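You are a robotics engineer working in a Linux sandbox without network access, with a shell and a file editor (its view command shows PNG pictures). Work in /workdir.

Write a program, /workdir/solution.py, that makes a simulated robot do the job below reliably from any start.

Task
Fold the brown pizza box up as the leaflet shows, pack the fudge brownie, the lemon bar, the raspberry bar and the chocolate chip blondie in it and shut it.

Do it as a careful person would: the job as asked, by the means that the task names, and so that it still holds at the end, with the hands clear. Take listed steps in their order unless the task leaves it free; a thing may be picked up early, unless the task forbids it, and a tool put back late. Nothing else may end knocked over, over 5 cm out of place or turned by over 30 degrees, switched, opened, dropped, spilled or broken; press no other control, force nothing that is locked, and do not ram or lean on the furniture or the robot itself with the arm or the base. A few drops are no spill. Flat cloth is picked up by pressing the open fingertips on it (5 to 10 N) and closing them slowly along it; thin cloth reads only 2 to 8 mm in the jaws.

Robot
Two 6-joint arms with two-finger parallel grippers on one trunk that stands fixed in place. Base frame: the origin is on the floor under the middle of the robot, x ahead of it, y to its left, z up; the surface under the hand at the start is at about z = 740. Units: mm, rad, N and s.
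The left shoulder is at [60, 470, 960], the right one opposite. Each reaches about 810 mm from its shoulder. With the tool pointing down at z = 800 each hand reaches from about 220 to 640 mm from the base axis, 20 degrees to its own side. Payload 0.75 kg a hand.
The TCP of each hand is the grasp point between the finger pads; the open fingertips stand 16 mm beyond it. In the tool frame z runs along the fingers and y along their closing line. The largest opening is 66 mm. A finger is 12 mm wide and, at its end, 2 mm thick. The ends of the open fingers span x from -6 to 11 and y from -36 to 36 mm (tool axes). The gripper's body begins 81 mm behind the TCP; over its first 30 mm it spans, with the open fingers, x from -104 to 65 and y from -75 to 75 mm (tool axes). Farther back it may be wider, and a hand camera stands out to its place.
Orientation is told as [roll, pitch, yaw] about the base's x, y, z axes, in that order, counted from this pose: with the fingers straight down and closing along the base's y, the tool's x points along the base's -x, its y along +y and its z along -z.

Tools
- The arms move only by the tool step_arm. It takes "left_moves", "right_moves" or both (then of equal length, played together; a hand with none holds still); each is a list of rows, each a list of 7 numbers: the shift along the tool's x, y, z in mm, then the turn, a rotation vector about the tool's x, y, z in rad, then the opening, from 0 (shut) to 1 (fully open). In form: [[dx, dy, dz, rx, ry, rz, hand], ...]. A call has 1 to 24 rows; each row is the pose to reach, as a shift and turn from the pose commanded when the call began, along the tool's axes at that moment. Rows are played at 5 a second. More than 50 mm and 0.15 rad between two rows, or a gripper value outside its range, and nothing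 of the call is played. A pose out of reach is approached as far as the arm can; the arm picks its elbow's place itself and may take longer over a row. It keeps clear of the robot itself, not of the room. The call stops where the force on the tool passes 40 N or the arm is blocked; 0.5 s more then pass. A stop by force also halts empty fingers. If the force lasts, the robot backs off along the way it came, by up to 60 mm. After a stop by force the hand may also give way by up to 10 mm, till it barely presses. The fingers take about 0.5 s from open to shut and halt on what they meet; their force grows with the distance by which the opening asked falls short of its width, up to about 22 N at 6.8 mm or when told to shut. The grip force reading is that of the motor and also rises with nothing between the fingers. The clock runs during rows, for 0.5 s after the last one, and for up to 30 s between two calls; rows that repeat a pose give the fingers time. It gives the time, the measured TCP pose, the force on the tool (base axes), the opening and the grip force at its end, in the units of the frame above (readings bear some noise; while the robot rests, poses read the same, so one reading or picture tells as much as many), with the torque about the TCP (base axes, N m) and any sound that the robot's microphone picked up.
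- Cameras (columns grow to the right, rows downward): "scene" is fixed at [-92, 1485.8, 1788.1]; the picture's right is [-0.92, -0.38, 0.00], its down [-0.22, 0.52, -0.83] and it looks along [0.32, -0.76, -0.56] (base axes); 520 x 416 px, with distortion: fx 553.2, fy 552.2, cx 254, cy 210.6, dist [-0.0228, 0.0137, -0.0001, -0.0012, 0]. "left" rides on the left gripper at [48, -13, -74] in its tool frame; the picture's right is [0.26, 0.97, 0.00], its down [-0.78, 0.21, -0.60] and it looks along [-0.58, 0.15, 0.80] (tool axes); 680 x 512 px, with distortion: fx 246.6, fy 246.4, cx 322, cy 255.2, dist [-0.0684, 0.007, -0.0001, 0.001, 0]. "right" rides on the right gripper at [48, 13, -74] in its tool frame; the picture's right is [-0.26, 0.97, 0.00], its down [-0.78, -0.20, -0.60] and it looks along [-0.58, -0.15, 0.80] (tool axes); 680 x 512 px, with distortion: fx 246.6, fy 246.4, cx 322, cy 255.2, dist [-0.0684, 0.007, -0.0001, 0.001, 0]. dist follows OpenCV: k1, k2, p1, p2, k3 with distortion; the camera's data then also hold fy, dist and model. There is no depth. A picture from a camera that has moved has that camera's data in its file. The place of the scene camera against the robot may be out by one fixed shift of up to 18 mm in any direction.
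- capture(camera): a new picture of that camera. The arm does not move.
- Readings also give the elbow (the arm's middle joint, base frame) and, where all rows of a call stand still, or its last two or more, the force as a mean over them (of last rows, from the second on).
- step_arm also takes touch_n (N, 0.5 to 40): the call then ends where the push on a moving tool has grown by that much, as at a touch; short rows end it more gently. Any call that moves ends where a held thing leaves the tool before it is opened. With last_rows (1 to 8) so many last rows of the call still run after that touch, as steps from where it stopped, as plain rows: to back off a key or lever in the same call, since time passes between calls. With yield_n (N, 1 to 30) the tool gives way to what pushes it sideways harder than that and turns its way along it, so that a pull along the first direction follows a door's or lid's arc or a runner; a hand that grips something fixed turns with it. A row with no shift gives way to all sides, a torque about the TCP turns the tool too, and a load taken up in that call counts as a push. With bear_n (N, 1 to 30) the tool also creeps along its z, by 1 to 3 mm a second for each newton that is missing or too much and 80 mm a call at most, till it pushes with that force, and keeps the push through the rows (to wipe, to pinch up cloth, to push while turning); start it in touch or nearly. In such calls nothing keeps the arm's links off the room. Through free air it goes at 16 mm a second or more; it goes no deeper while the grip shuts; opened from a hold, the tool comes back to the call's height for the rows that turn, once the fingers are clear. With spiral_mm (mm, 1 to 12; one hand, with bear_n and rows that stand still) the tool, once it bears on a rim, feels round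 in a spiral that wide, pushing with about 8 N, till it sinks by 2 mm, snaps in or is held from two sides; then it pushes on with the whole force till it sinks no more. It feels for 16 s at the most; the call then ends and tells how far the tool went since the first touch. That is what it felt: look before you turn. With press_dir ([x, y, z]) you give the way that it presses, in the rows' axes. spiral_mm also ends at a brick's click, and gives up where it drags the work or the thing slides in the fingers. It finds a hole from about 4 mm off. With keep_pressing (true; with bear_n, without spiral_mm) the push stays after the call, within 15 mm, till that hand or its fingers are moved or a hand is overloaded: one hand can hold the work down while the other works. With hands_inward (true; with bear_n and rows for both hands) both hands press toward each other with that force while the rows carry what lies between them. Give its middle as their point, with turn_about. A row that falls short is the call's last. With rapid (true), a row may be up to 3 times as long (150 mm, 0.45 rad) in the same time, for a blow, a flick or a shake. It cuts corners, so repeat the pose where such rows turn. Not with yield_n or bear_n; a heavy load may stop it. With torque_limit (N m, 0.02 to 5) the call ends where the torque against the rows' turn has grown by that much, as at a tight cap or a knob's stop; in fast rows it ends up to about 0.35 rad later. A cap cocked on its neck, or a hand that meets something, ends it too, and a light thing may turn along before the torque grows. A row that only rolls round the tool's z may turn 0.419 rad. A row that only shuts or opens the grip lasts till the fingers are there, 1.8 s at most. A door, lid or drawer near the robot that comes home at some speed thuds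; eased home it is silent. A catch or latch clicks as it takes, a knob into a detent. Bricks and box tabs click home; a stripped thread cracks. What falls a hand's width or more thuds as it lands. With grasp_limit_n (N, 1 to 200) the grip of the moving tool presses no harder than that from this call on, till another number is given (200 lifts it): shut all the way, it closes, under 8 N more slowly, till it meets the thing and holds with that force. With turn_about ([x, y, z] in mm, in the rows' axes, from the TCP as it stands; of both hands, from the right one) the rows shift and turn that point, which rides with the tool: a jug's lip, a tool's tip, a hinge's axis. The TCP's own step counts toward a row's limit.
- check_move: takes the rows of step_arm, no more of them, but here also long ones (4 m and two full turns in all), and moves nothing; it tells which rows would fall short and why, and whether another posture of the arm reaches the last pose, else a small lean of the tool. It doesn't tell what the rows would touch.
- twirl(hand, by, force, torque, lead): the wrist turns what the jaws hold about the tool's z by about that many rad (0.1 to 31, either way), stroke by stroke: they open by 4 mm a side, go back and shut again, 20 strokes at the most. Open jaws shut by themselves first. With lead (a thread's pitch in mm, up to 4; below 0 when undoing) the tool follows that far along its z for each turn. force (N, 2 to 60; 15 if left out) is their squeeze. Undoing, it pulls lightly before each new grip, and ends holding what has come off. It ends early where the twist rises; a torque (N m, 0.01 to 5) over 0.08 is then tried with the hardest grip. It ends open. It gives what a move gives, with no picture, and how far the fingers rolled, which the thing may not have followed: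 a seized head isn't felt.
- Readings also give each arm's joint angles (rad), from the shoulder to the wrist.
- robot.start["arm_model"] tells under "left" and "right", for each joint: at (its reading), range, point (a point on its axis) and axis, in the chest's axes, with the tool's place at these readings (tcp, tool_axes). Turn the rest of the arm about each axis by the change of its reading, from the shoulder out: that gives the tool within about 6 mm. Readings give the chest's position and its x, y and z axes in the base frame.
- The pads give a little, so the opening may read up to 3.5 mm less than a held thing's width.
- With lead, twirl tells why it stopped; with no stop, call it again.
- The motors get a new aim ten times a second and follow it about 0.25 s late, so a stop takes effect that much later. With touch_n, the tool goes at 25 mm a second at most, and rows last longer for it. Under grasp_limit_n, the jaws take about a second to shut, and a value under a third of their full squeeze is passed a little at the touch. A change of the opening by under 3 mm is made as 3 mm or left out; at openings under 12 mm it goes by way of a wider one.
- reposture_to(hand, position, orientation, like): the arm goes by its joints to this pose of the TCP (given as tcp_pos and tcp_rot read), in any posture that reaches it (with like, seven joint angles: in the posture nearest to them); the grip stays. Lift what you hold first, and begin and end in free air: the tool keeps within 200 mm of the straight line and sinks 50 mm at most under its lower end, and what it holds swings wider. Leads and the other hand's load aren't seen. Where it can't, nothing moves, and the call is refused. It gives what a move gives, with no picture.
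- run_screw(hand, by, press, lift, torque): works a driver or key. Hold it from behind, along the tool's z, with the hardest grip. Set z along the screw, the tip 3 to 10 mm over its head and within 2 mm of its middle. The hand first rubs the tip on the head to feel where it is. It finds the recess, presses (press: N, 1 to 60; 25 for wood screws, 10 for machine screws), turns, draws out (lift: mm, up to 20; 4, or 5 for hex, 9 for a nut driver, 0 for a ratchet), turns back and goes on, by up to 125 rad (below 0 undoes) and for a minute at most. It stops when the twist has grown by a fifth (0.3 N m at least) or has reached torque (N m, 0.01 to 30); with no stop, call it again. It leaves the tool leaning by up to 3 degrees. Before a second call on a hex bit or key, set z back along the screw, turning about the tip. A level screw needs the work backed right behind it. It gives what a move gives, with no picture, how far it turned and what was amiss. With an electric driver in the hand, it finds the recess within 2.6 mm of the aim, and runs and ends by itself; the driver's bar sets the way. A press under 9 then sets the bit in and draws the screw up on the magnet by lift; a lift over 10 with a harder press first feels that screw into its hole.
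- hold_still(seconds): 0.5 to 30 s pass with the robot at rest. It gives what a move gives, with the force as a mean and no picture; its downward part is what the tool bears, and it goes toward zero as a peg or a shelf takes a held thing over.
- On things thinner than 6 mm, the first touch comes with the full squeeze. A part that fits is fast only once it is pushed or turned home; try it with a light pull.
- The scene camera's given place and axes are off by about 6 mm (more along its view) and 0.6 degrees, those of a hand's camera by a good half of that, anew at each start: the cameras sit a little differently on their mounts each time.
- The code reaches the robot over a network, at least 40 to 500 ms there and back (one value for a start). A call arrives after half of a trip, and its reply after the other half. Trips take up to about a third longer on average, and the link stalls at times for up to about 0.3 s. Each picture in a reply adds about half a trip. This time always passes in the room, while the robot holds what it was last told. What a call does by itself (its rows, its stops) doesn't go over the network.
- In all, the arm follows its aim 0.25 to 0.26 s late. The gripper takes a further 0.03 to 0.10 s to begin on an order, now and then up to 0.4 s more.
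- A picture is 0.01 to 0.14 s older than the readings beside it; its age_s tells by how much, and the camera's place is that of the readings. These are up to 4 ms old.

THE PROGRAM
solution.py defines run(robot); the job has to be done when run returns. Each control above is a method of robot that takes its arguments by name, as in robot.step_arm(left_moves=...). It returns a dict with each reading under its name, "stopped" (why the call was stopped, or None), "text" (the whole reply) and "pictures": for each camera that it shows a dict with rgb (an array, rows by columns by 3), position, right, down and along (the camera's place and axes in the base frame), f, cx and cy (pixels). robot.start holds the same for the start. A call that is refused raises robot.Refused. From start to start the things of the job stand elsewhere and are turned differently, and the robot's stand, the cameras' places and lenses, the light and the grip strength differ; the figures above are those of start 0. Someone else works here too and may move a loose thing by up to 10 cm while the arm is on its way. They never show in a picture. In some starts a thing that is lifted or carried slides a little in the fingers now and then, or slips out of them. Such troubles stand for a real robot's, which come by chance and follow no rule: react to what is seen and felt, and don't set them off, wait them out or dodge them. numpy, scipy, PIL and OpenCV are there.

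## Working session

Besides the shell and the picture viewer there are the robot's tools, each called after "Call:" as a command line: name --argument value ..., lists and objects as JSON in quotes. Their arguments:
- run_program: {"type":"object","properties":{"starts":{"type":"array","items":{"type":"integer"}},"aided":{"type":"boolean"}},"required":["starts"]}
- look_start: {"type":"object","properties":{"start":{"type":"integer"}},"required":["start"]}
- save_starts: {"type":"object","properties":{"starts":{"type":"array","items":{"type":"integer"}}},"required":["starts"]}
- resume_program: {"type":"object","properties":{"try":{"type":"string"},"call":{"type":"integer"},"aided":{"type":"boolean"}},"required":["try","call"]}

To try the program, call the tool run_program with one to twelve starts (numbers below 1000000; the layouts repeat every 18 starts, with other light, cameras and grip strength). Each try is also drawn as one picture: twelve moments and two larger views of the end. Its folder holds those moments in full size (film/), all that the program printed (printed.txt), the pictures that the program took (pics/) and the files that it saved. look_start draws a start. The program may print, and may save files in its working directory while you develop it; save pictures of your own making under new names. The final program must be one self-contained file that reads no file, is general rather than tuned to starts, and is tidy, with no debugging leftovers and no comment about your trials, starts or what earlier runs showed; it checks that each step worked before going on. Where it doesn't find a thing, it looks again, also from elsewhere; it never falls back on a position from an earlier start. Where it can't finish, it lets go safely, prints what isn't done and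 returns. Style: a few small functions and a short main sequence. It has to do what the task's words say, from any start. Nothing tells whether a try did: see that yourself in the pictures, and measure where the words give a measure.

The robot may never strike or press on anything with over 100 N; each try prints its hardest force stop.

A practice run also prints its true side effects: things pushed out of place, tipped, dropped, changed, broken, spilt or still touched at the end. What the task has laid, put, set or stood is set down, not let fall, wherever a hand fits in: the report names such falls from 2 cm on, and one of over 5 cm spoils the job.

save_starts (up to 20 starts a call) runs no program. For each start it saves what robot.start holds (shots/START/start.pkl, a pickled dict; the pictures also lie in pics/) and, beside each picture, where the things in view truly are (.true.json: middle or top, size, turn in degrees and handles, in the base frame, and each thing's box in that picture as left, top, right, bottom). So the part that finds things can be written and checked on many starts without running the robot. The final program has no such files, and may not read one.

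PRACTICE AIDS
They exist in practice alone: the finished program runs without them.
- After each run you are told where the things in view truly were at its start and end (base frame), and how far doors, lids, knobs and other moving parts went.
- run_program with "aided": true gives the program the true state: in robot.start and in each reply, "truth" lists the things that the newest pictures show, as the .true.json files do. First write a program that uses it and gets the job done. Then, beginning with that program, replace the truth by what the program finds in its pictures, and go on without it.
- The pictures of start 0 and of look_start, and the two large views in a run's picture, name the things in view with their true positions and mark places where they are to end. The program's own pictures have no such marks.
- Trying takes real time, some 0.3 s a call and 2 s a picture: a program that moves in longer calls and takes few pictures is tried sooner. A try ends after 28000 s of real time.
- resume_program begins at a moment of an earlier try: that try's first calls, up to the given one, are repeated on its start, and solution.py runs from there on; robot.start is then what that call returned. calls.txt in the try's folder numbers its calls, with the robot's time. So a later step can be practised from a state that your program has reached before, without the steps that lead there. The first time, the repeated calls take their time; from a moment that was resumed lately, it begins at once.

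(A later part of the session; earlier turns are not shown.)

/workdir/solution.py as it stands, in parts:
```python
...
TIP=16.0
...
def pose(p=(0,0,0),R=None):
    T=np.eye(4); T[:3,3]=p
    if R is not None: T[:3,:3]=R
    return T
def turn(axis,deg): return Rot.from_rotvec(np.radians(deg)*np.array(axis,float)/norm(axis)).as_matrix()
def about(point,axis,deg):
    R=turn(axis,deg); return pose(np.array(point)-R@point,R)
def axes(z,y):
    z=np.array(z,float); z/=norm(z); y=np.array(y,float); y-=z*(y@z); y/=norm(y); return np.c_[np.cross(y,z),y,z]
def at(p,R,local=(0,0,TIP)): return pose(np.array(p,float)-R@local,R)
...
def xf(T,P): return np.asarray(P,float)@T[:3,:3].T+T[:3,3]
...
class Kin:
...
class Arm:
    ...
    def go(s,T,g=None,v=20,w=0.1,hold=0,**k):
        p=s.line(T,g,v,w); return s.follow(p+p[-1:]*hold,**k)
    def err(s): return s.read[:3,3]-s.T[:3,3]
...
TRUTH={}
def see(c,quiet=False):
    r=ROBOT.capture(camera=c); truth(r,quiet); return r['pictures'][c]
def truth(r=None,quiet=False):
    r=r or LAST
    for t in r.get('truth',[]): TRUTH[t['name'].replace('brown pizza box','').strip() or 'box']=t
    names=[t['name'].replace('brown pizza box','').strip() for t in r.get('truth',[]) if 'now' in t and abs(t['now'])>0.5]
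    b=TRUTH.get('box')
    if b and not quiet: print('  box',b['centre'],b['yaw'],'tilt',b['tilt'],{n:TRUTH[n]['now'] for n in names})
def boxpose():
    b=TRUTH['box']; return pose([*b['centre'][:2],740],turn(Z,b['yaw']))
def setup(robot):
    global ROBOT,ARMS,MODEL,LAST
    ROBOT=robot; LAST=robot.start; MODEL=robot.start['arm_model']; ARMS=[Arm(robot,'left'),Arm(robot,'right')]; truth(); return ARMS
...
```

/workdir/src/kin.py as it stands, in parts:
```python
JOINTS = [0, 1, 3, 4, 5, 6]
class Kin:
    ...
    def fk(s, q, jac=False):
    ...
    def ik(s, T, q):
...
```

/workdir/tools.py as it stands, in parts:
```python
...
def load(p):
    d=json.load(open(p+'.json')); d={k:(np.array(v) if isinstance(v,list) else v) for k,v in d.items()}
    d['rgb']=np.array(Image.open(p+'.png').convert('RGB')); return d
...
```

View /workdir/v/a.png

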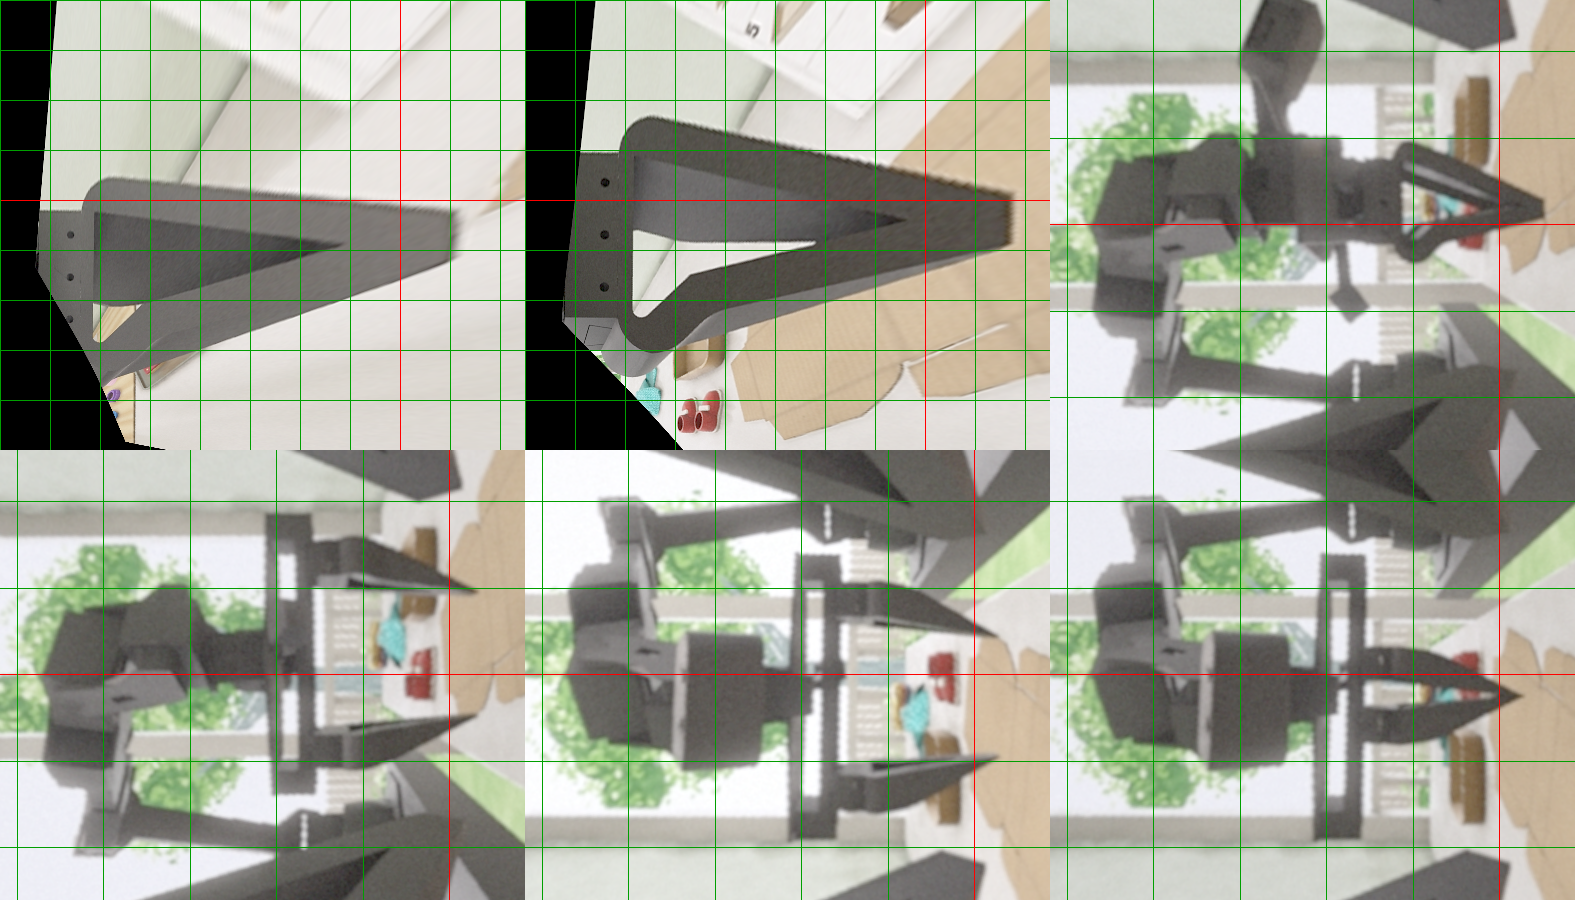

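```bash
cd /workdir; ls; cat src/base.py src/kin.py
```

```text
last.py
pics
runs
shots
solution.py
src
start0
t1.py
t2.py
t3.py
tools.py
v
import numpy as np, pickle, cv2
from scipy.spatial.transform import Rotation as Rot
from numpy.linalg import inv, norm
np.set_printoptions(precision=1,suppress=True,linewidth=220)
R0=np.diag([-1.,1,-1])
TIP=16.0
def rot_of(rpy): return Rot.from_euler('xyz',rpy).as_matrix()@R0
def pose(p=(0,0,0),R=None):
    T=np.eye(4); T[:3,3]=p
    if R is not None: T[:3,:3]=R
    return T
def turn(axis,deg): return Rot.from_rotvec(np.radians(deg)*np.array(axis,float)/norm(axis)).as_matrix()
def about(point,axis,deg):
    R=turn(axis,deg); return pose(np.array(point)-R@point,R)
def axes(z,y):
    z=np.array(z,float); z/=norm(z); y=np.array(y,float); y-=z*(y@z); y/=norm(y); return np.c_[np.cross(y,z),y,z]
def at(p,R,local=(0,0,TIP)): return pose(np.array(p,float)-R@local,R)
def rotvec(R): return Rot.from_matrix(R).as_rotvec()
def between(A,B,t):
    return pose(A[:3,3]+(B[:3,3]-A[:3,3])*t,A[:3,:3]@Rot.from_rotvec(rotvec(A[:3,:3].T@B[:3,:3])*t).as_matrix())
def xf(T,P): return np.asarray(P,float)@T[:3,:3].T+T[:3,3]
X,Y,Z=np.eye(3)
JOINTS = [0, 1, 3, 4, 5, 6]
class Kin:
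    def __init__(s, m, chest):
        s.axis = np.array(m['axis'])[JOINTS]; s.axis /= np.linalg.norm(s.axis, axis=1)[:, None]
        s.point = np.array(m['point'])[JOINTS] + chest
        s.at = np.array(m['at'])[JOINTS]; s.range = np.array(m['range'])[JOINTS]
        u, _, vt = np.linalg.svd(np.array(m['tool_axes']).T)
        s.home = pose(np.array(m['tcp']) + chest, u @ vt)
    def fk(s, q, jac=False):
        Rs = Rot.from_rotvec(s.axis * (q - s.at)[:, None]).as_matrix()
        R = np.eye(3); t = np.zeros(3); A = []; P = []
        for a, p, Ri in zip(s.axis, s.point, Rs):
            A.append(R @ a); P.append(R @ p + t)
            t = t + R @ (p - Ri @ p); R = R @ Ri
        T = pose(t, R) @ s.home
        if not jac: return T
        A = np.array(A); P = np.array(P)
        return T, np.vstack([np.cross(A, T[:3, 3] - P).T, A.T])
    def ik(s, T, q):
        q = np.array(q, float); W = np.array([1, 1, 1, 200, 200, 200.])
        for _ in range(40):
            C, J = s.fk(q, True)
            e = W * np.r_[T[:3, 3] - C[:3, 3], Rot.from_matrix(T[:3, :3] @ C[:3, :3].T).as_rotvec()]
            if np.linalg.norm(e) < 0.02: break
            J = J * W[:, None]
            dq = np.linalg.solve(J.T @ J + 4 * np.eye(6), J.T @ e)
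            q = np.clip(q + dq * min(1, 0.4 / np.abs(dq).max()), *s.range.T)
        return q, np.linalg.norm(e)
```

```bash
cd /workdir; cat src/arm0.py src/e1.py; cat tools.py last.py
```

```text
LOG=[]
class Arm:
    def __init__(s,robot,h,state=None):
        s.r=robot; s.h=h; st=robot.start
        s.kin=Kin(MODEL[h],np.array([0,0,960.]))
        s.note(st); s.q=s.qr.copy(); s.lean=np.zeros(6); s.g=st[h+'_finger_gap']/66
        s.cmd=pose(s.read[:3,3]+[0,0,3.5],R0)
        if state: s.q,s.lean,s.g,s.cmd=state
    def note(s,r):
        s.read=pose(r[s.h+'_tcp_pos'],rot_of(r[s.h+'_tcp_rot'])); s.qr=s.kin.ik(s.read,np.array(r[s.h+'_joint angles'])[JOINTS])[0]
        s.F=np.array(r[s.h+'_contact_force']); s.gap=r[s.h+'_finger_gap']
    @property
    def T(s): return s.kin.fk(s.q)
    def aim(s,q,lean):
        T=s.kin.fk(q); u=np.hypot(*(T[:2,3]-s.kin.point[1][:2]))/500-1
        band=np.array([3,21+15*u,8.5,4,5.5,4])/1000
        return s.kin.fk(q+lean*band+np.array([0,-0.0155-0.02*u,0,0,0,0]))
    def line(s,T,g=None,v=20,w=0.1,A=None):
        A=s.T if A is None else A
        n=int(max(1,np.ceil(norm(T[:3,3]-A[:3,3])/v),np.ceil(norm(rotvec(A[:3,:3].T@T[:3,:3]))/w)))
        return [(between(A,T,i/n),s.g if g is None else g) for i in range(1,n+1)]
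    def aims(s,path):
        out=[]; last=s.cmd
        for T,g in path:
            q,e=s.kin.ik(T,s.q)
            if e>0.5: raise RuntimeError(f'{s.h} unreachable {T[:3,3]} {e} {q}')
            s.lean=np.clip(s.lean+(q-s.q)/0.002,-1,1); s.q=q; C=s.aim(q,s.lean)
            n=int(max(1,np.ceil(norm(C[:3,3]-last[:3,3])/48),np.ceil(norm(rotvec(last[:3,:3].T@C[:3,:3]))/0.145)))
            out+=[(between(last,C,i/n),g) for i in range(1,n+1)]; last=C; s.g=g
        return out
    def rows(s,aims):
        D=[inv(s.cmd)@C for C,_ in aims]; s.cmd=aims[-1][0]
        return [[*map(float,d[:3,3]),*map(float,rotvec(d[:3,:3])),float(g)] for d,(_,g) in zip(D,aims)]
    def follow(s,path,**k): return play({s:path},**k)
    def go(s,T,g=None,v=20,w=0.1,hold=0,**k):
        p=s.line(T,g,v,w); return s.follow(p+p[-1:]*hold,**k)
    def err(s): return s.read[:3,3]-s.T[:3,3]
def play(paths,**k):
    A={a:a.aims(p) for a,p in paths.items()}; n=max(map(len,A.values()))
    A={a:v+v[-1:]*(n-len(v)) for a,v in A.items()}
    for i in range(0,n,24):
        r=ROBOT.step_arm(**{a.h+'_moves':a.rows(v[i:i+24]) for a,v in A.items()},**k)
        for a in ARMS: a.note(r)
        extra=[l for l in r['text'].split('\n') if not l.startswith(('left_','right_','time_s','chest','left joints','right joints'))]
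        if extra: print('   !',extra)
        for a in A:
            if a.h+' hand out of reach' in r['text']: a.cmd=a.aim(a.qr,a.lean); a.q=a.qr.copy()
        if r['stopped']:
            for a in A: a.q=a.qr.copy(); a.lean=np.zeros(6); a.cmd=a.read.copy()
            break
    global LAST; LAST=r
    return r
TRUTH={}
def see(c,quiet=False):
    r=ROBOT.capture(camera=c); truth(r,quiet); return r['pictures'][c]
def truth(r=None,quiet=False):
    r=r or LAST
    for t in r.get('truth',[]): TRUTH[t['name'].replace('brown pizza box','').strip() or 'box']=t
    names=[t['name'].replace('brown pizza box','').strip() for t in r.get('truth',[]) if 'now' in t and abs(t['now'])>0.5]
    b=TRUTH.get('box')
    if b and not quiet: print('  box',b['centre'],b['yaw'],'tilt',b['tilt'],{n:TRUTH[n]['now'] for n in names})
def boxpose():
    b=TRUTH['box']; return pose([*b['centre'][:2],740],turn(Z,b['yaw']))
def setup(robot):
    global ROBOT,ARMS,MODEL,LAST
    ROBOT=robot; LAST=robot.start; MODEL=robot.start['arm_model']; ARMS=[Arm(robot,'left'),Arm(robot,'right')]; truth(); return ARMS
def pinch(L,B,edge,out,name,press,lim,lean=0,angles=(5,10,14,18,22,26,30,35,40,50),flip=1):
    out=np.array(out,float); ax=np.cross(out,Z); Rv=axes(-Z,out*flip)
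    O=lambda d,z,a: B@at(np.array(edge)+out*d+Z*z,turn(ax,a)@turn(out,lean)@Rv,(0,33*flip,TIP))
    L.go(O(10,50,-7),g=1,grasp_limit_n=200); L.go(O(10,15,-7)); L.go(O(10,-1,-7),v=8)
    L.go(O(-5,-1,-7),v=4); print(name,L.err(),L.F); truth()
    L.go(O(-5,-press,-2.3),w=0.03); print(L.err(),L.F)
    L.go(L.T,g=0,hold=6,grasp_limit_n=lim); print(L.err(),L.F,L.gap)
    T=L.T; c=xf(T,[0,-flip*L.gap/2,TIP])
    for a in angles:
        L.go(about(c,B[:3,:3]@ax,a)@T,w=0.03); truth(quiet=True); print(a,L.err(),L.F,L.gap,LAST['left_grasp_force'],TRUTH['box']['centre'],TRUTH.get(name,{}).get('now'))
        if L.gap<50: break
    see('left')
    L.go(pose([0,0,press+8])@L.T,hold=1); truth()
    L.go(L.T,g=1,hold=3,grasp_limit_n=200); truth()
    L.go(pose([0,0,50])@L.T); truth()
def run(robot):
    L,R=setup(robot); see('left')
    pinch(L,boxpose(),[-144.3,-30,0],-X,'left side',14,8)
    L.go(boxpose()@at([0,0,120],axes(-Z,-X))); see('left')
    pinch(L,boxpose(),[144.3,30,0],X,'right side',14,14,flip=-1)
import numpy as np, json, cv2
from PIL import Image
from scipy.spatial.transform import Rotation as Rot
def load(p):
    d=json.load(open(p+'.json')); d={k:(np.array(v) if isinstance(v,list) else v) for k,v in d.items()}
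    d['rgb']=np.array(Image.open(p+'.png').convert('RGB')); return d
def camT(pic):
    T=np.eye(4); R=np.c_[pic['right'],pic['down'],pic['along']]; u,_,vt=np.linalg.svd(R); T[:3,:3]=u@vt; T[:3,3]=pic['position']; return T
def proj(pic,T,P):
    Q=(np.asarray(P,float)-T[:3,3])@T[:3,:3]
    x=Q[...,0]/Q[...,2]; y=Q[...,1]/Q[...,2]; k1,k2,p1,p2,k3=pic['dist']; r2=x*x+y*y
    s=1+k1*r2+k2*r2*r2
    return np.stack([pic['f']*(x*s+2*p1*x*y+p2*(r2+2*x*x))+pic['cx'],pic['fy']*(y*s+p1*(r2+2*y*y)+2*p2*x*y)+pic['cy']],-1)
def boxT(x,y,yaw,z=740):
    T=np.eye(4); T[:3,:3]=Rot.from_euler('z',yaw,degrees=True).as_matrix(); T[:3,3]=[x,y,z]; return T
def rect(pic,T,xr=(-170,170),yr=(-240,410),z=3,s=2):
    X,Y=np.meshgrid(np.arange(xr[0]*s,xr[1]*s)/s,np.arange(yr[0]*s,yr[1]*s)/s,indexing='ij')
    uv=proj(pic,T,np.stack([X,Y,np.full_like(X,z)],-1)).astype(np.float32)
    return cv2.remap(pic['rgb'],uv[...,0],uv[...,1],cv2.INTER_CUBIC)
def sheet(files,out='v/a.png',cols=2,scale=1.0):
    ims=[Image.open(f).convert('RGB') if isinstance(f,str) else Image.fromarray(f) for f in files]
    w=int(max(i.size[0] for i in ims)*scale); h=int(max(i.size[1] for i in ims)*scale)
    W=Image.new('RGB',(w*cols,h*((len(ims)+cols-1)//cols)))
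    for j,i in enumerate(ims): W.paste(i.resize((int(i.size[0]*scale),int(i.size[1]*scale)),Image.LANCZOS),(w*(j%cols),h*(j//cols)))
    W.save(out)
import sys,glob,os
from tools import *
d=sorted(glob.glob('runs/*'),key=os.path.getmtime)[-1]
a=sys.argv[1:]
if a and a[0].startswith('runs/'): d=a.pop(0)
print(d)
if not a or a[0]!='q': print(open(d+'/printed.txt').read()[-9000:])
else: a.pop(0)
f=[x for x in sorted(glob.glob(d+'/pics/*.png')) if not os.path.basename(x).startswith('000')]
if a: f=eval('f['+a[0]+']')
print([os.path.basename(x)[:-4] for x in f])
if f: sheet(f,'v/a.png',2 if len(f)<=4 else 3 if len(f)<=9 else 4,1.0 if len(f)<=2 else 0.9 if len(f)<=4 else 0.66 if len(f)<=9 else 0.5)
```

View /workdir/start0/pics/000_scene.png

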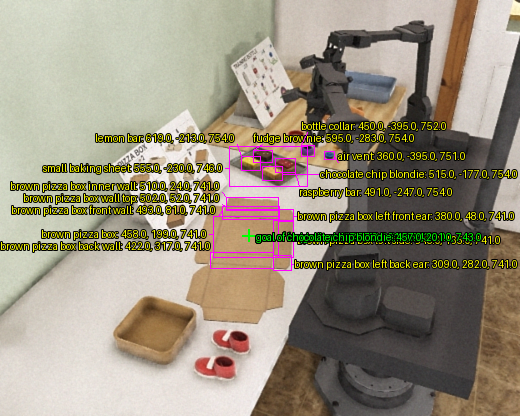

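```bash
cd /workdir; ls runs; head -12 runs/009_start0/calls.txt | cut -c1-200; python - <<'E'
import pickle,json,glob,numpy as np
for s in range(18):
    T={}
    for f in glob.glob(f'shots/{s}/pics/*.true.json'):
        d=json.load(open(f))
        for t in (d if isinstance(d,list) else d.get('things',d.get('truth',[]))): T[t['name']]=t
    g=lambda n:(np.round(T[n]['centre'][:2]).astype(int).tolist(),round(T[n]['yaw'])) if n in T and 'centre' in T[n] else None
    print(s,'box',g('brown pizza box'),'sheet',g('small baking sheet'),'leaf',g('box leaflet'))
E
```

```text
002_start0
003_start0
004_start0
004_start11
004_start4
005_start0
006_start0
007_start0
008_start0
009_start0
1 0.2 s capture
2 4.9 s step_arm
3 6.0 s step_arm
4 7.2 s step_arm
5 8.8 s step_arm
6 10.1 s step_arm
7 17.1 s step_arm
8 19.0 s step_arm
9 20.9 s step_arm
10 22.7 s step_arm
11 24.6 s step_arm
12 26.4 s step_arm
0 box ([458, 199], 17) sheet ([555, -230], 71) leaf None
1 box ([425, 276], -5) sheet ([418, -69], -103) leaf None
2 box ([360, 124], 1) sheet ([472, -201], 93) leaf None
3 box ([510, 313], -3) sheet ([505, -103], -59) leaf None
4 box ([355, 160], -21) sheet ([435, -156], 104) leaf None
5 box ([328, 285], 12) sheet ([526, -141], 95) leaf None
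6 box ([442, 93], -19) sheet None leaf None
7 box ([458, 196], -18) sheet ([524, -201], -51) leaf None
8 box ([341, 155], 11) sheet ([479, -260], 110) leaf None
9 box ([458, 213], 10) sheet ([485, -90], -88) leaf None
10 box ([411, 228], -10) sheet ([396, -172], -102) leaf None
11 box ([395, 150], -17) sheet ([507, -188], -81) leaf None
12 box ([507, 284], -3) sheet ([421, -121], -115) leaf None
13 box ([359, 304], -27) sheet None leaf None
14 box ([396, 294], -14) sheet ([416, -55], -9) leaf None
15 box ([384, 136], 34) sheet ([392, -219], 176) leaf None
16 box ([399, 158], 25) sheet ([434, -214], -84) leaf None
17 box ([560, 300], -1) sheet None leaf None
```

```bash
cd /workdir; cat > src/dev.py <<'E'
import base64
CALLS=0; S={}
class Counted:
    def __init__(s,r): s._r=r; s.start=r.start; s.Refused=r.Refused
    def __getattr__(s,n):
        f=getattr(s._r,n)
        def g(**k):
            global CALLS
            r=f(**k); CALLS+=1; return r
        return g
def mark(name):
    st=dict(calls=CALLS,S=S,TRUTH=TRUTH,MODEL=MODEL,LAST={k:v for k,v in LAST.items() if k!='pictures'},arms=[{k:v for k,v in a.__dict__.items() if k not in('r','kin')} for a in ARMS])
    pickle.dump(st,open(f'state_{name}.pkl','wb')); print('== mark',name,CALLS)
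def run(robot):
    global ROBOT,ARMS,MODEL,LAST,CALLS,L,R
    robot=Counted(robot)
    if RESUME:
        st=pickle.loads(base64.b64decode(RESUME)); CALLS=st['calls']; S.update(st['S']); TRUTH.update(st['TRUTH']); MODEL=st['MODEL']; LAST=st['LAST']; ROBOT=robot
        ARMS=[]
        for d in st['arms']:
            a=Arm.__new__(Arm); a.__dict__.update(d); a.r=robot; a.kin=Kin(MODEL[a.h],np.array([0,0,960.])); ARMS.append(a)
    else: setup(robot)
    L,R=ARMS
    main()
E
cat > mk.py <<'E'
import sys,base64,pickle,glob
exp=sys.argv[1]; res='RESUME=None\n'
if len(sys.argv)>2:
    d=glob.glob(f'runs/{int(sys.argv[2]):03d}_*')[0] if sys.argv[2].isdigit() else sys.argv[2]
    b=open(glob.glob(f'{d}/**/state_{sys.argv[3]}.pkl',recursive=True)[0],'rb').read()
    res=f'RESUME={base64.b64encode(b)!r}\n'; print('try',d,'call',pickle.loads(b)['calls'])
open('solution.py','w').write(''.join(open(f'src/{f}.py').read() for f in ['base','kin','arm0','dev','ops',exp])+res)
E
cat > src/ops.py <<'E'
def st(tag='',a=None):
    a=a or L; truth(quiet=True); b=TRUTH['box']
    print(f'{tag:10s} err',a.err(),'F',a.F,'gap',a.gap,'box',np.array(b['centre']),b['yaw'],b['tilt'],' '.join(f"{''.join(w[0] for w in n.split())}={t['now']:.0f}" for n,t in TRUTH.items() if 'now' in t and abs(t['now'])>0.5))
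def pinch(A,B,edge,out,press=14,lim=6,lean=0,top=30,flip=1):
    out=np.array(out,float); ax=np.cross(out,Z); Rv=axes(-Z,out*flip)
    O=lambda d,z,a: B@at(np.array(edge)+out*d+Z*z,turn(ax,a)@turn(out,lean)@Rv,(0,33*flip,TIP))
    A.go(O(10,50,-7),g=1,grasp_limit_n=200); A.go(O(10,15,-7)); A.go(O(10,-1,-7),v=8)
    A.go(O(-5,-1,-7),v=4)
    A.go(O(-5,-press,-2.3),w=0.03); st('pressed',A)
    A.go(A.T,g=(66-9)/66,hold=6,grasp_limit_n=lim); st('closed',A)
    T=A.T; c=xf(T,[0,-flip*A.gap/2,TIP])
    for a in np.arange(10,top+1,10):
        A.go(about(c,B[:3,:3]@ax,a)@T,w=0.04); st(f'tilt{a}',A)
    A.go(A.T,g=1,hold=2,grasp_limit_n=200)
    A.go(pose([0,0,press+40])@A.T); st('free',A)
E
cat > src/e2.py <<'E'
def main():
    see('left'); B=boxpose()
    pinch(L,B,[-144.3,0,0],-X,top=40); see('left'); mark('p1')
E
python mk.py e2
```

```text
(no output)
```

Call:
run_program --starts '[0]' --aided true

```text
start 0: the program ran to its end; ended at 29 s after 14 calls; force stops 0; side effects: none; picture: runs/010_start0/film.png
truly, at the start (base frame, mm): brown pizza box middle [458.0, 199.0, 741.0], turned 17.0 degrees; fudge brownie middle [595.0, -283.0, 754.0], turned 74.0 degrees; brown pizza box inside top [457.0, 201.0, 743.0], turned 17.0 degrees; lemon bar middle [619.0, -213.0, 754.0], turned 72.0 degrees; raspberry bar middle [491.0, -247.0, 754.0], turned 70.0 degrees; chocolate chip blondie middle [515.0, -177.0, 754.0], turned 68.0 degrees; brown pizza box left front ear middle [380.0, 48.0, 741.0], turned to -0.0 degrees (shut 90.0, open 0.0); brown pizza box left side middle [345.0, 165.0, 741.0], turned to 0.0 degrees (shut 90.0, open 0.0); brown pizza box front wall middle [493.0, 81.0, 741.0], turned to -0.0 degrees (shut 90.0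, open 0.0); brown pizza box left back ear middle [309.0, 282.0, 741.0], turned to 0.0 degrees (shut 90.0, open 0.0); brown pizza box wall top middle [502.0, 52.0, 741.0], turned to -0.0 degrees (shut 90.0, open 0.0); brown pizza box inner wall middle [510.0, 24.0, 741.0], turned to -0.0 degrees (shut 90.0, open 0.0); air vent middle [360.0, -395.0, 751.0], turned -90.0 degrees; bottle collar middle [450.0, -395.0, 752.0], turned -90.0 degrees; small baking sheet middle [555.0, -230.0, 746.0], turned 71.0 degrees; brown pizza box back wall middle [422.0, 317.0, 741.0], turned to -0.0 degrees (shut 90.0, open 0.0)
truly, at the end (base frame, mm): brown pizza box middle [464.0, 200.0, 741.0], turned 18.0 degrees; fudge brownie middle [595.0, -283.0, 754.0], turned 74.0 degrees; brown pizza box inside top [464.0, 202.0, 743.0], turned 18.0 degrees; lemon bar middle [619.0, -213.0, 754.0], turned 72.0 degrees; raspberry bar middle [491.0, -247.0, 754.0], turned 70.0 degrees; chocolate chip blondie middle [515.0, -177.0, 754.0], turned 68.0 degrees; brown pizza box left side middle [352.0, 164.0, 742.0], turned to 0.1 degrees (shut 90.0, open 0.0); brown pizza box left back ear middle [314.0, 281.0, 742.0], turned to 0.0 degrees (shut 90.0, open 0.0); brown pizza box left front ear middle [389.0, 48.0, 742.0], turned to 0.0 degrees (shut 90.0, open 0.0); brown pizza box back wall middle [427.0, 318.0, 741.0], turned to 0.0 degrees (shut 90.0, open 0.0); brown pizza box front wall middle [502.0, 83.0, 742.0], turned to 0.0 degrees (shut 90.0, open 0.0); brown pizza box wall top middle [511.0, 54.0, 742.0], turned to -0.0 degrees (shut 90.0, open 0.0); brown pizza box inner wall middle [520.0, 26.0, 742.0], turned to -0.0 degrees (shut 90.0, open 0.0); brown pizza box right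 side middle [577.0, 236.0, 742.0], turned to 0.0 degrees (shut 90.0, open 0.0); brown pizza box left lid wing middle [287.0, 400.0, 742.0], turned to 0.0 degrees (shut 90.0, open 0.0); brown pizza box right back ear middle [539.0, 353.0, 742.0], turned to 0.0 degrees (shut 90.0, open 0.0)
truly, parts that move: brown pizza box left front ear turns from 90 (shut) to 0 (open) degrees: -0 at the start, -0 to -0 on the way, 0 at the end; brown pizza box left side turns from 90 (shut) to 0 (open) degrees: 0 at the start, 0 to 11.8 on the way, 0.1 at the end; brown pizza box front wall turns from 90 (shut) to 0 (open) degrees: -0 at the start, -0 to -0 on the way, 0 at the end; brown pizza box left back ear turns from 90 (shut) to 0 (open) degrees: 0 at the start, 0 to 0 on the way, 0 at the end; brown pizza box wall top turns from 90 (shut) to 0 (open) degrees: -0 at the start, -0 to -0 on the way, -0 at the end; brown pizza box inner wall turns from 90 (shut) to 0 (open) degrees: -0 at the start, -0 to -0 on the way, -0 at the end; brown pizza box back wall turns from 90 (shut) to 0 (open) degrees: -0 at the start, -0 to -0 on the way, 0 at the end; brown pizza box right side turns from 90 (shut) to 0 (open) degrees: 0 at the start, 0 to 0 on the way, 0 at the end
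  box [458.0, 199.0, 741.0] 17.0 tilt 0 {}
  box [458.0, 199.0, 741.0] 17.0 tilt 0 {}
pressed    err [-1.4  0.1 13.4] F [-11.6  12.7  27.2] gap 66.0 box [461. 201. 742.] 17.0 0 
closed     err [-0.6 -1.  13.3] F [-12.9  11.7  25.6] gap 65.2 box [462. 200. 741.] 17.0 0 
tilt10     err [ 3.5 -4.6 13.4] F [-6.6  4.5 18.6] gap 63.9 box [465. 198. 741.] 18.0 0 ls=12
tilt20     err [ 5.7 -4.1 12.8] F [-1.5  1.2 14.5] gap 57.3 box [465. 198. 741.] 18.0 0 
tilt30     err [ 6.1 -4.4 12.8] F [-1.6  1.4 15.2] gap 56.6 box [465. 198. 741.] 18.0 0 
tilt40     err [ 5.7 -4.2 12.8] F [ 1.  -0.8 13. ] gap 56.6 box [465. 198. 741.] 18.0 0 
free       err [-2.   3.2 -2.4] F [ 1.8 -1.6 -1.8] gap 66.0 box [464. 200. 741.] 18.0 0 
  box [464.0, 200.0, 741.0] 18.0 tilt 0 {}
== mark p1 14
```

```bash
cd /workdir; cat > src/e3.py <<'E'
def main():
    D=[]
    def log(a):
        qc=a.kin.ik(a.cmd,a.q)[0]; T,J=a.kin.fk(a.qr,True); J=J.copy(); J[:3]/=1000
        D.append((a.h,qc,a.qr.copy(),np.array(LAST[a.h+'_joint angles'])[JOINTS],J.T@np.r_[a.F,LAST[a.h+'_moment']]))
    rng=np.random.default_rng(0)
    for p,z,y in [([300,-20,0],-Z,Y),([620,380,0],[0.5,0,-1],Y),([620,330,0],-Z,X),([330,-30,0],[0,-.6,-1],X)]:
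        Rm=axes(z,y); P=np.array(p)+[0,0,740]
        L.go(at(P+[0,0,120],Rm),g=0,v=40,w=0.14); log(L); L.go(at(P+[0,0,10],Rm)); log(L)
        for i in range(8):
            L.go(at(P+[*rng.uniform(-4,4,2),-rng.uniform(6,18)],turn(rng.normal(size=3),3)@Rm),hold=1); log(L)
        L.go(at(P+[0,0,120],Rm)); log(L)
    pickle.dump(D,open('k.pkl','wb'))
    e=np.array([d[1]-d[2] for d in D]); t=np.array([d[4] for d in D]); np.set_printoptions(precision=3)
    for j in range(6):
        k,b=np.polyfit(e[:,j],t[:,j],1); print(j,k,b,np.std(t[:,j]),np.std(t[:,j]-k*e[:,j]-b),np.abs(e[:,j]).max())
E
python mk.py e3
```

```text
(no output)
```

Call:
run_program --starts '[0]'

```text
start 0: the program ran to its end; ended at 67 s after 44 calls; force stops 1, the hardest at 50 N; side effects: none; picture: runs/011_start0/film.png
truly, at the start (base frame, mm): brown pizza box middle [458.0, 199.0, 741.0], turned 17.0 degrees; fudge brownie middle [595.0, -283.0, 754.0], turned 74.0 degrees; brown pizza box inside top [457.0, 201.0, 743.0], turned 17.0 degrees; lemon bar middle [619.0, -213.0, 754.0], turned 72.0 degrees; raspberry bar middle [491.0, -247.0, 754.0], turned 70.0 degrees; chocolate chip blondie middle [515.0, -177.0, 754.0], turned 68.0 degrees; brown pizza box left front ear middle [380.0, 48.0, 741.0], turned to -0.0 degrees (shut 90.0, open 0.0); brown pizza box left side middle [345.0, 165.0, 741.0], turned to 0.0 degrees (shut 90.0, open 0.0); brown pizza box front wall middle [493.0, 81.0, 741.0], turned to -0.0 degrees (shut 90.0, open 0.0); brown pizza box left back ear middle [309.0, 282.0, 741.0], turned to 0.0 degrees (shut 90.0, open 0.0); brown pizza box wall top middle [502.0, 52.0, 741.0], turned to -0.0 degrees (shut 90.0, open 0.0);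 brown pizza box inner wall middle [510.0, 24.0, 741.0], turned to -0.0 degrees (shut 90.0, open 0.0); air vent middle [360.0, -395.0, 751.0], turned -90.0 degrees; bottle collar middle [450.0, -395.0, 752.0], turned -90.0 degrees; small baking sheet middle [555.0, -230.0, 746.0], turned 71.0 degrees; brown pizza box back wall middle [422.0, 317.0, 741.0], turned to -0.0 degrees (shut 90.0, open 0.0)
truly, at the end (base frame, mm): brown pizza box middle [458.0, 199.0, 741.0], turned 17.0 degrees; fudge brownie middle [595.0, -283.0, 754.0], turned 74.0 degrees; brown pizza box inside top [457.0, 201.0, 743.0], turned 17.0 degrees; lemon bar middle [619.0, -213.0, 754.0], turned 72.0 degrees; raspberry bar middle [491.0, -247.0, 754.0], turned 70.0 degrees; chocolate chip blondie middle [515.0, -177.0, 754.0], turned 68.0 degrees; brown pizza box left front ear middle [380.0, 48.0, 741.0], turned to -0.0 degrees (shut 90.0, open 0.0); brown pizza box inner wall middle [510.0, 24.0, 741.0], turned to -0.0 degrees (shut 90.0, open 0.0); brown pizza box wall top middle [502.0, 52.0, 741.0], turned to -0.0 degrees (shut 90.0, open 0.0); brown pizza box left side middle [345.0, 165.0, 741.0], turned to 0.0 degrees (shut 90.0, open 0.0); brown pizza box front wall middle [493.0, 81.0, 741.0], turned to -0.0 degrees (shut 90.0, open 0.0); brown pizza box left back ear middle [309.0, 282.0, 741.0], turned to 0.0 degrees (shut 90.0, open 0.0); brown pizza box right front ear middle [606.0, 116.0, 741.0], turned to -0.0 degrees (shut 90.0, open 0.0); small baking sheet middle [555.0, -230.0, 746.0], turned 71.0 degrees; brown pizza box right side middle [571.0, 233.0, 741.0], turned to 0.0 degrees (shut 90.0, open 0.0); brown pizza box back wall middle [422.0, 317.0, 741.0], turned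 to -0.0 degrees (shut 90.0, open 0.0)
truly, parts that move: brown pizza box left front ear turns from 90 (shut) to 0 (open) degrees: -0 at the start, -0 to -0 on the way, -0 at the end; brown pizza box left side turns from 90 (shut) to 0 (open) degrees: 0 at the start, 0 to 0 on the way, 0 at the end; brown pizza box front wall turns from 90 (shut) to 0 (open) degrees: -0 at the start, -0 to -0 on the way, -0 at the end; brown pizza box left back ear turns from 90 (shut) to 0 (open) degrees: 0 at the start, 0 to 0 on the way, 0 at the end; brown pizza box wall top turns from 90 (shut) to 0 (open) degrees: -0 at the start, -0 to -0 on the way, -0 at the end; brown pizza box inner wall turns from 90 (shut) to 0 (open) degrees: -0 at the start, -0 to -0 on the way, -0 at the end; brown pizza box back wall turns from 90 (shut) to 0 (open) degrees: -0 at the start, -0 to -0 on the way, -0 at the end; brown pizza box right front ear turns from 90 (shut) to 0 (open) degrees: -0 at the start, -0 to -0 on the way, -0 at the end
   ! ['stops so far: 1, the hardest at 50 N', 'stopped in row 3 (left hand): the force on the tool passed its limit at 50 N (the readings are from after the stop); the commanded pose is now the measured one']
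   ! ['stops so far: 1, the hardest at 50 N']
   ! ['stops so far: 1, the hardest at 50 N']
   ! ['stops so far: 1, the hardest at 50 N']
   ! ['stops so far: 1, the hardest at 50 N']
   ! ['stops so far: 1, the hardest at 50 N']
   ! ['stops so far: 1, the hardest at 50 N']
   ! ['stops so far: 1, the hardest at 50 N']
   ! ['stops so far: 1, the hardest at 50 N']
   ! ['stops so far: 1, the hardest at 50 N']
   ! ['stops so far: 1, the hardest at 50 N']
   ! ['stops so far: 1, the hardest at 50 N']
   ! ['stops so far: 1, the hardest at 50 N']
   ! ['stops so far: 1, the hardest at 50 N']
   ! ['stops so far: 1, the hardest at 50 N']
   ! ['stops so far: 1, the hardest at 50 N']
   ! ['stops so far: 1, the hardest at 50 N']
   ! ['stops so far: 1, the hardest at 50 N']
   ! ['stops so far: 1, the hardest at 50 N']
   ! ['stops so far: 1, the hardest at 50 N']
   ! ['stops so far: 1, the hardest at 50 N']
   ! ['stops so far: 1, the hardest at 50 N']
   ! ['stops so far: 1, the hardest at 50 N']
   ! ['stops so far: 1, the hardest at 50 N']
   ! ['stops so far: 1, the hardest at 50 N']
   ! ['stops so far: 1, the hardest at 50 N']
   ! ['stops so far: 1, the hardest at 50 N']
   ! ['stops so far: 1, the hardest at 50 N']
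   ! ['stops so far: 1, the hardest at 50 N']
   ! ['stops so far: 1, the hardest at 50 N']
   ! ['stops so far: 1, the hardest at 50 N']
0 -99.79539790251441 0.340829354840077 0.5589246885142368 0.41431272334471303 0.00940875924652862
1 -74.73788739804996 -2.1996547197287857 2.90902128211763 2.322018817831637 0.04721779688153116
2 -125.42221411569633 -0.41533790817267047 1.7680827232792131 0.9550291608908406 0.026503419560897634
3 1.2167679070491586 0.04130683695859215 0.18952304206672482 0.18868476719204094 0.038104151913538775
4 -22.414001744642224 0.5216314698345726 1.2934515855602107 1.270490285958048 0.02954293078850645
5 -1.6400194682965228 0.002024845453076597 0.05104032760821904 0.04729734046328393 0.03650116512434359
```

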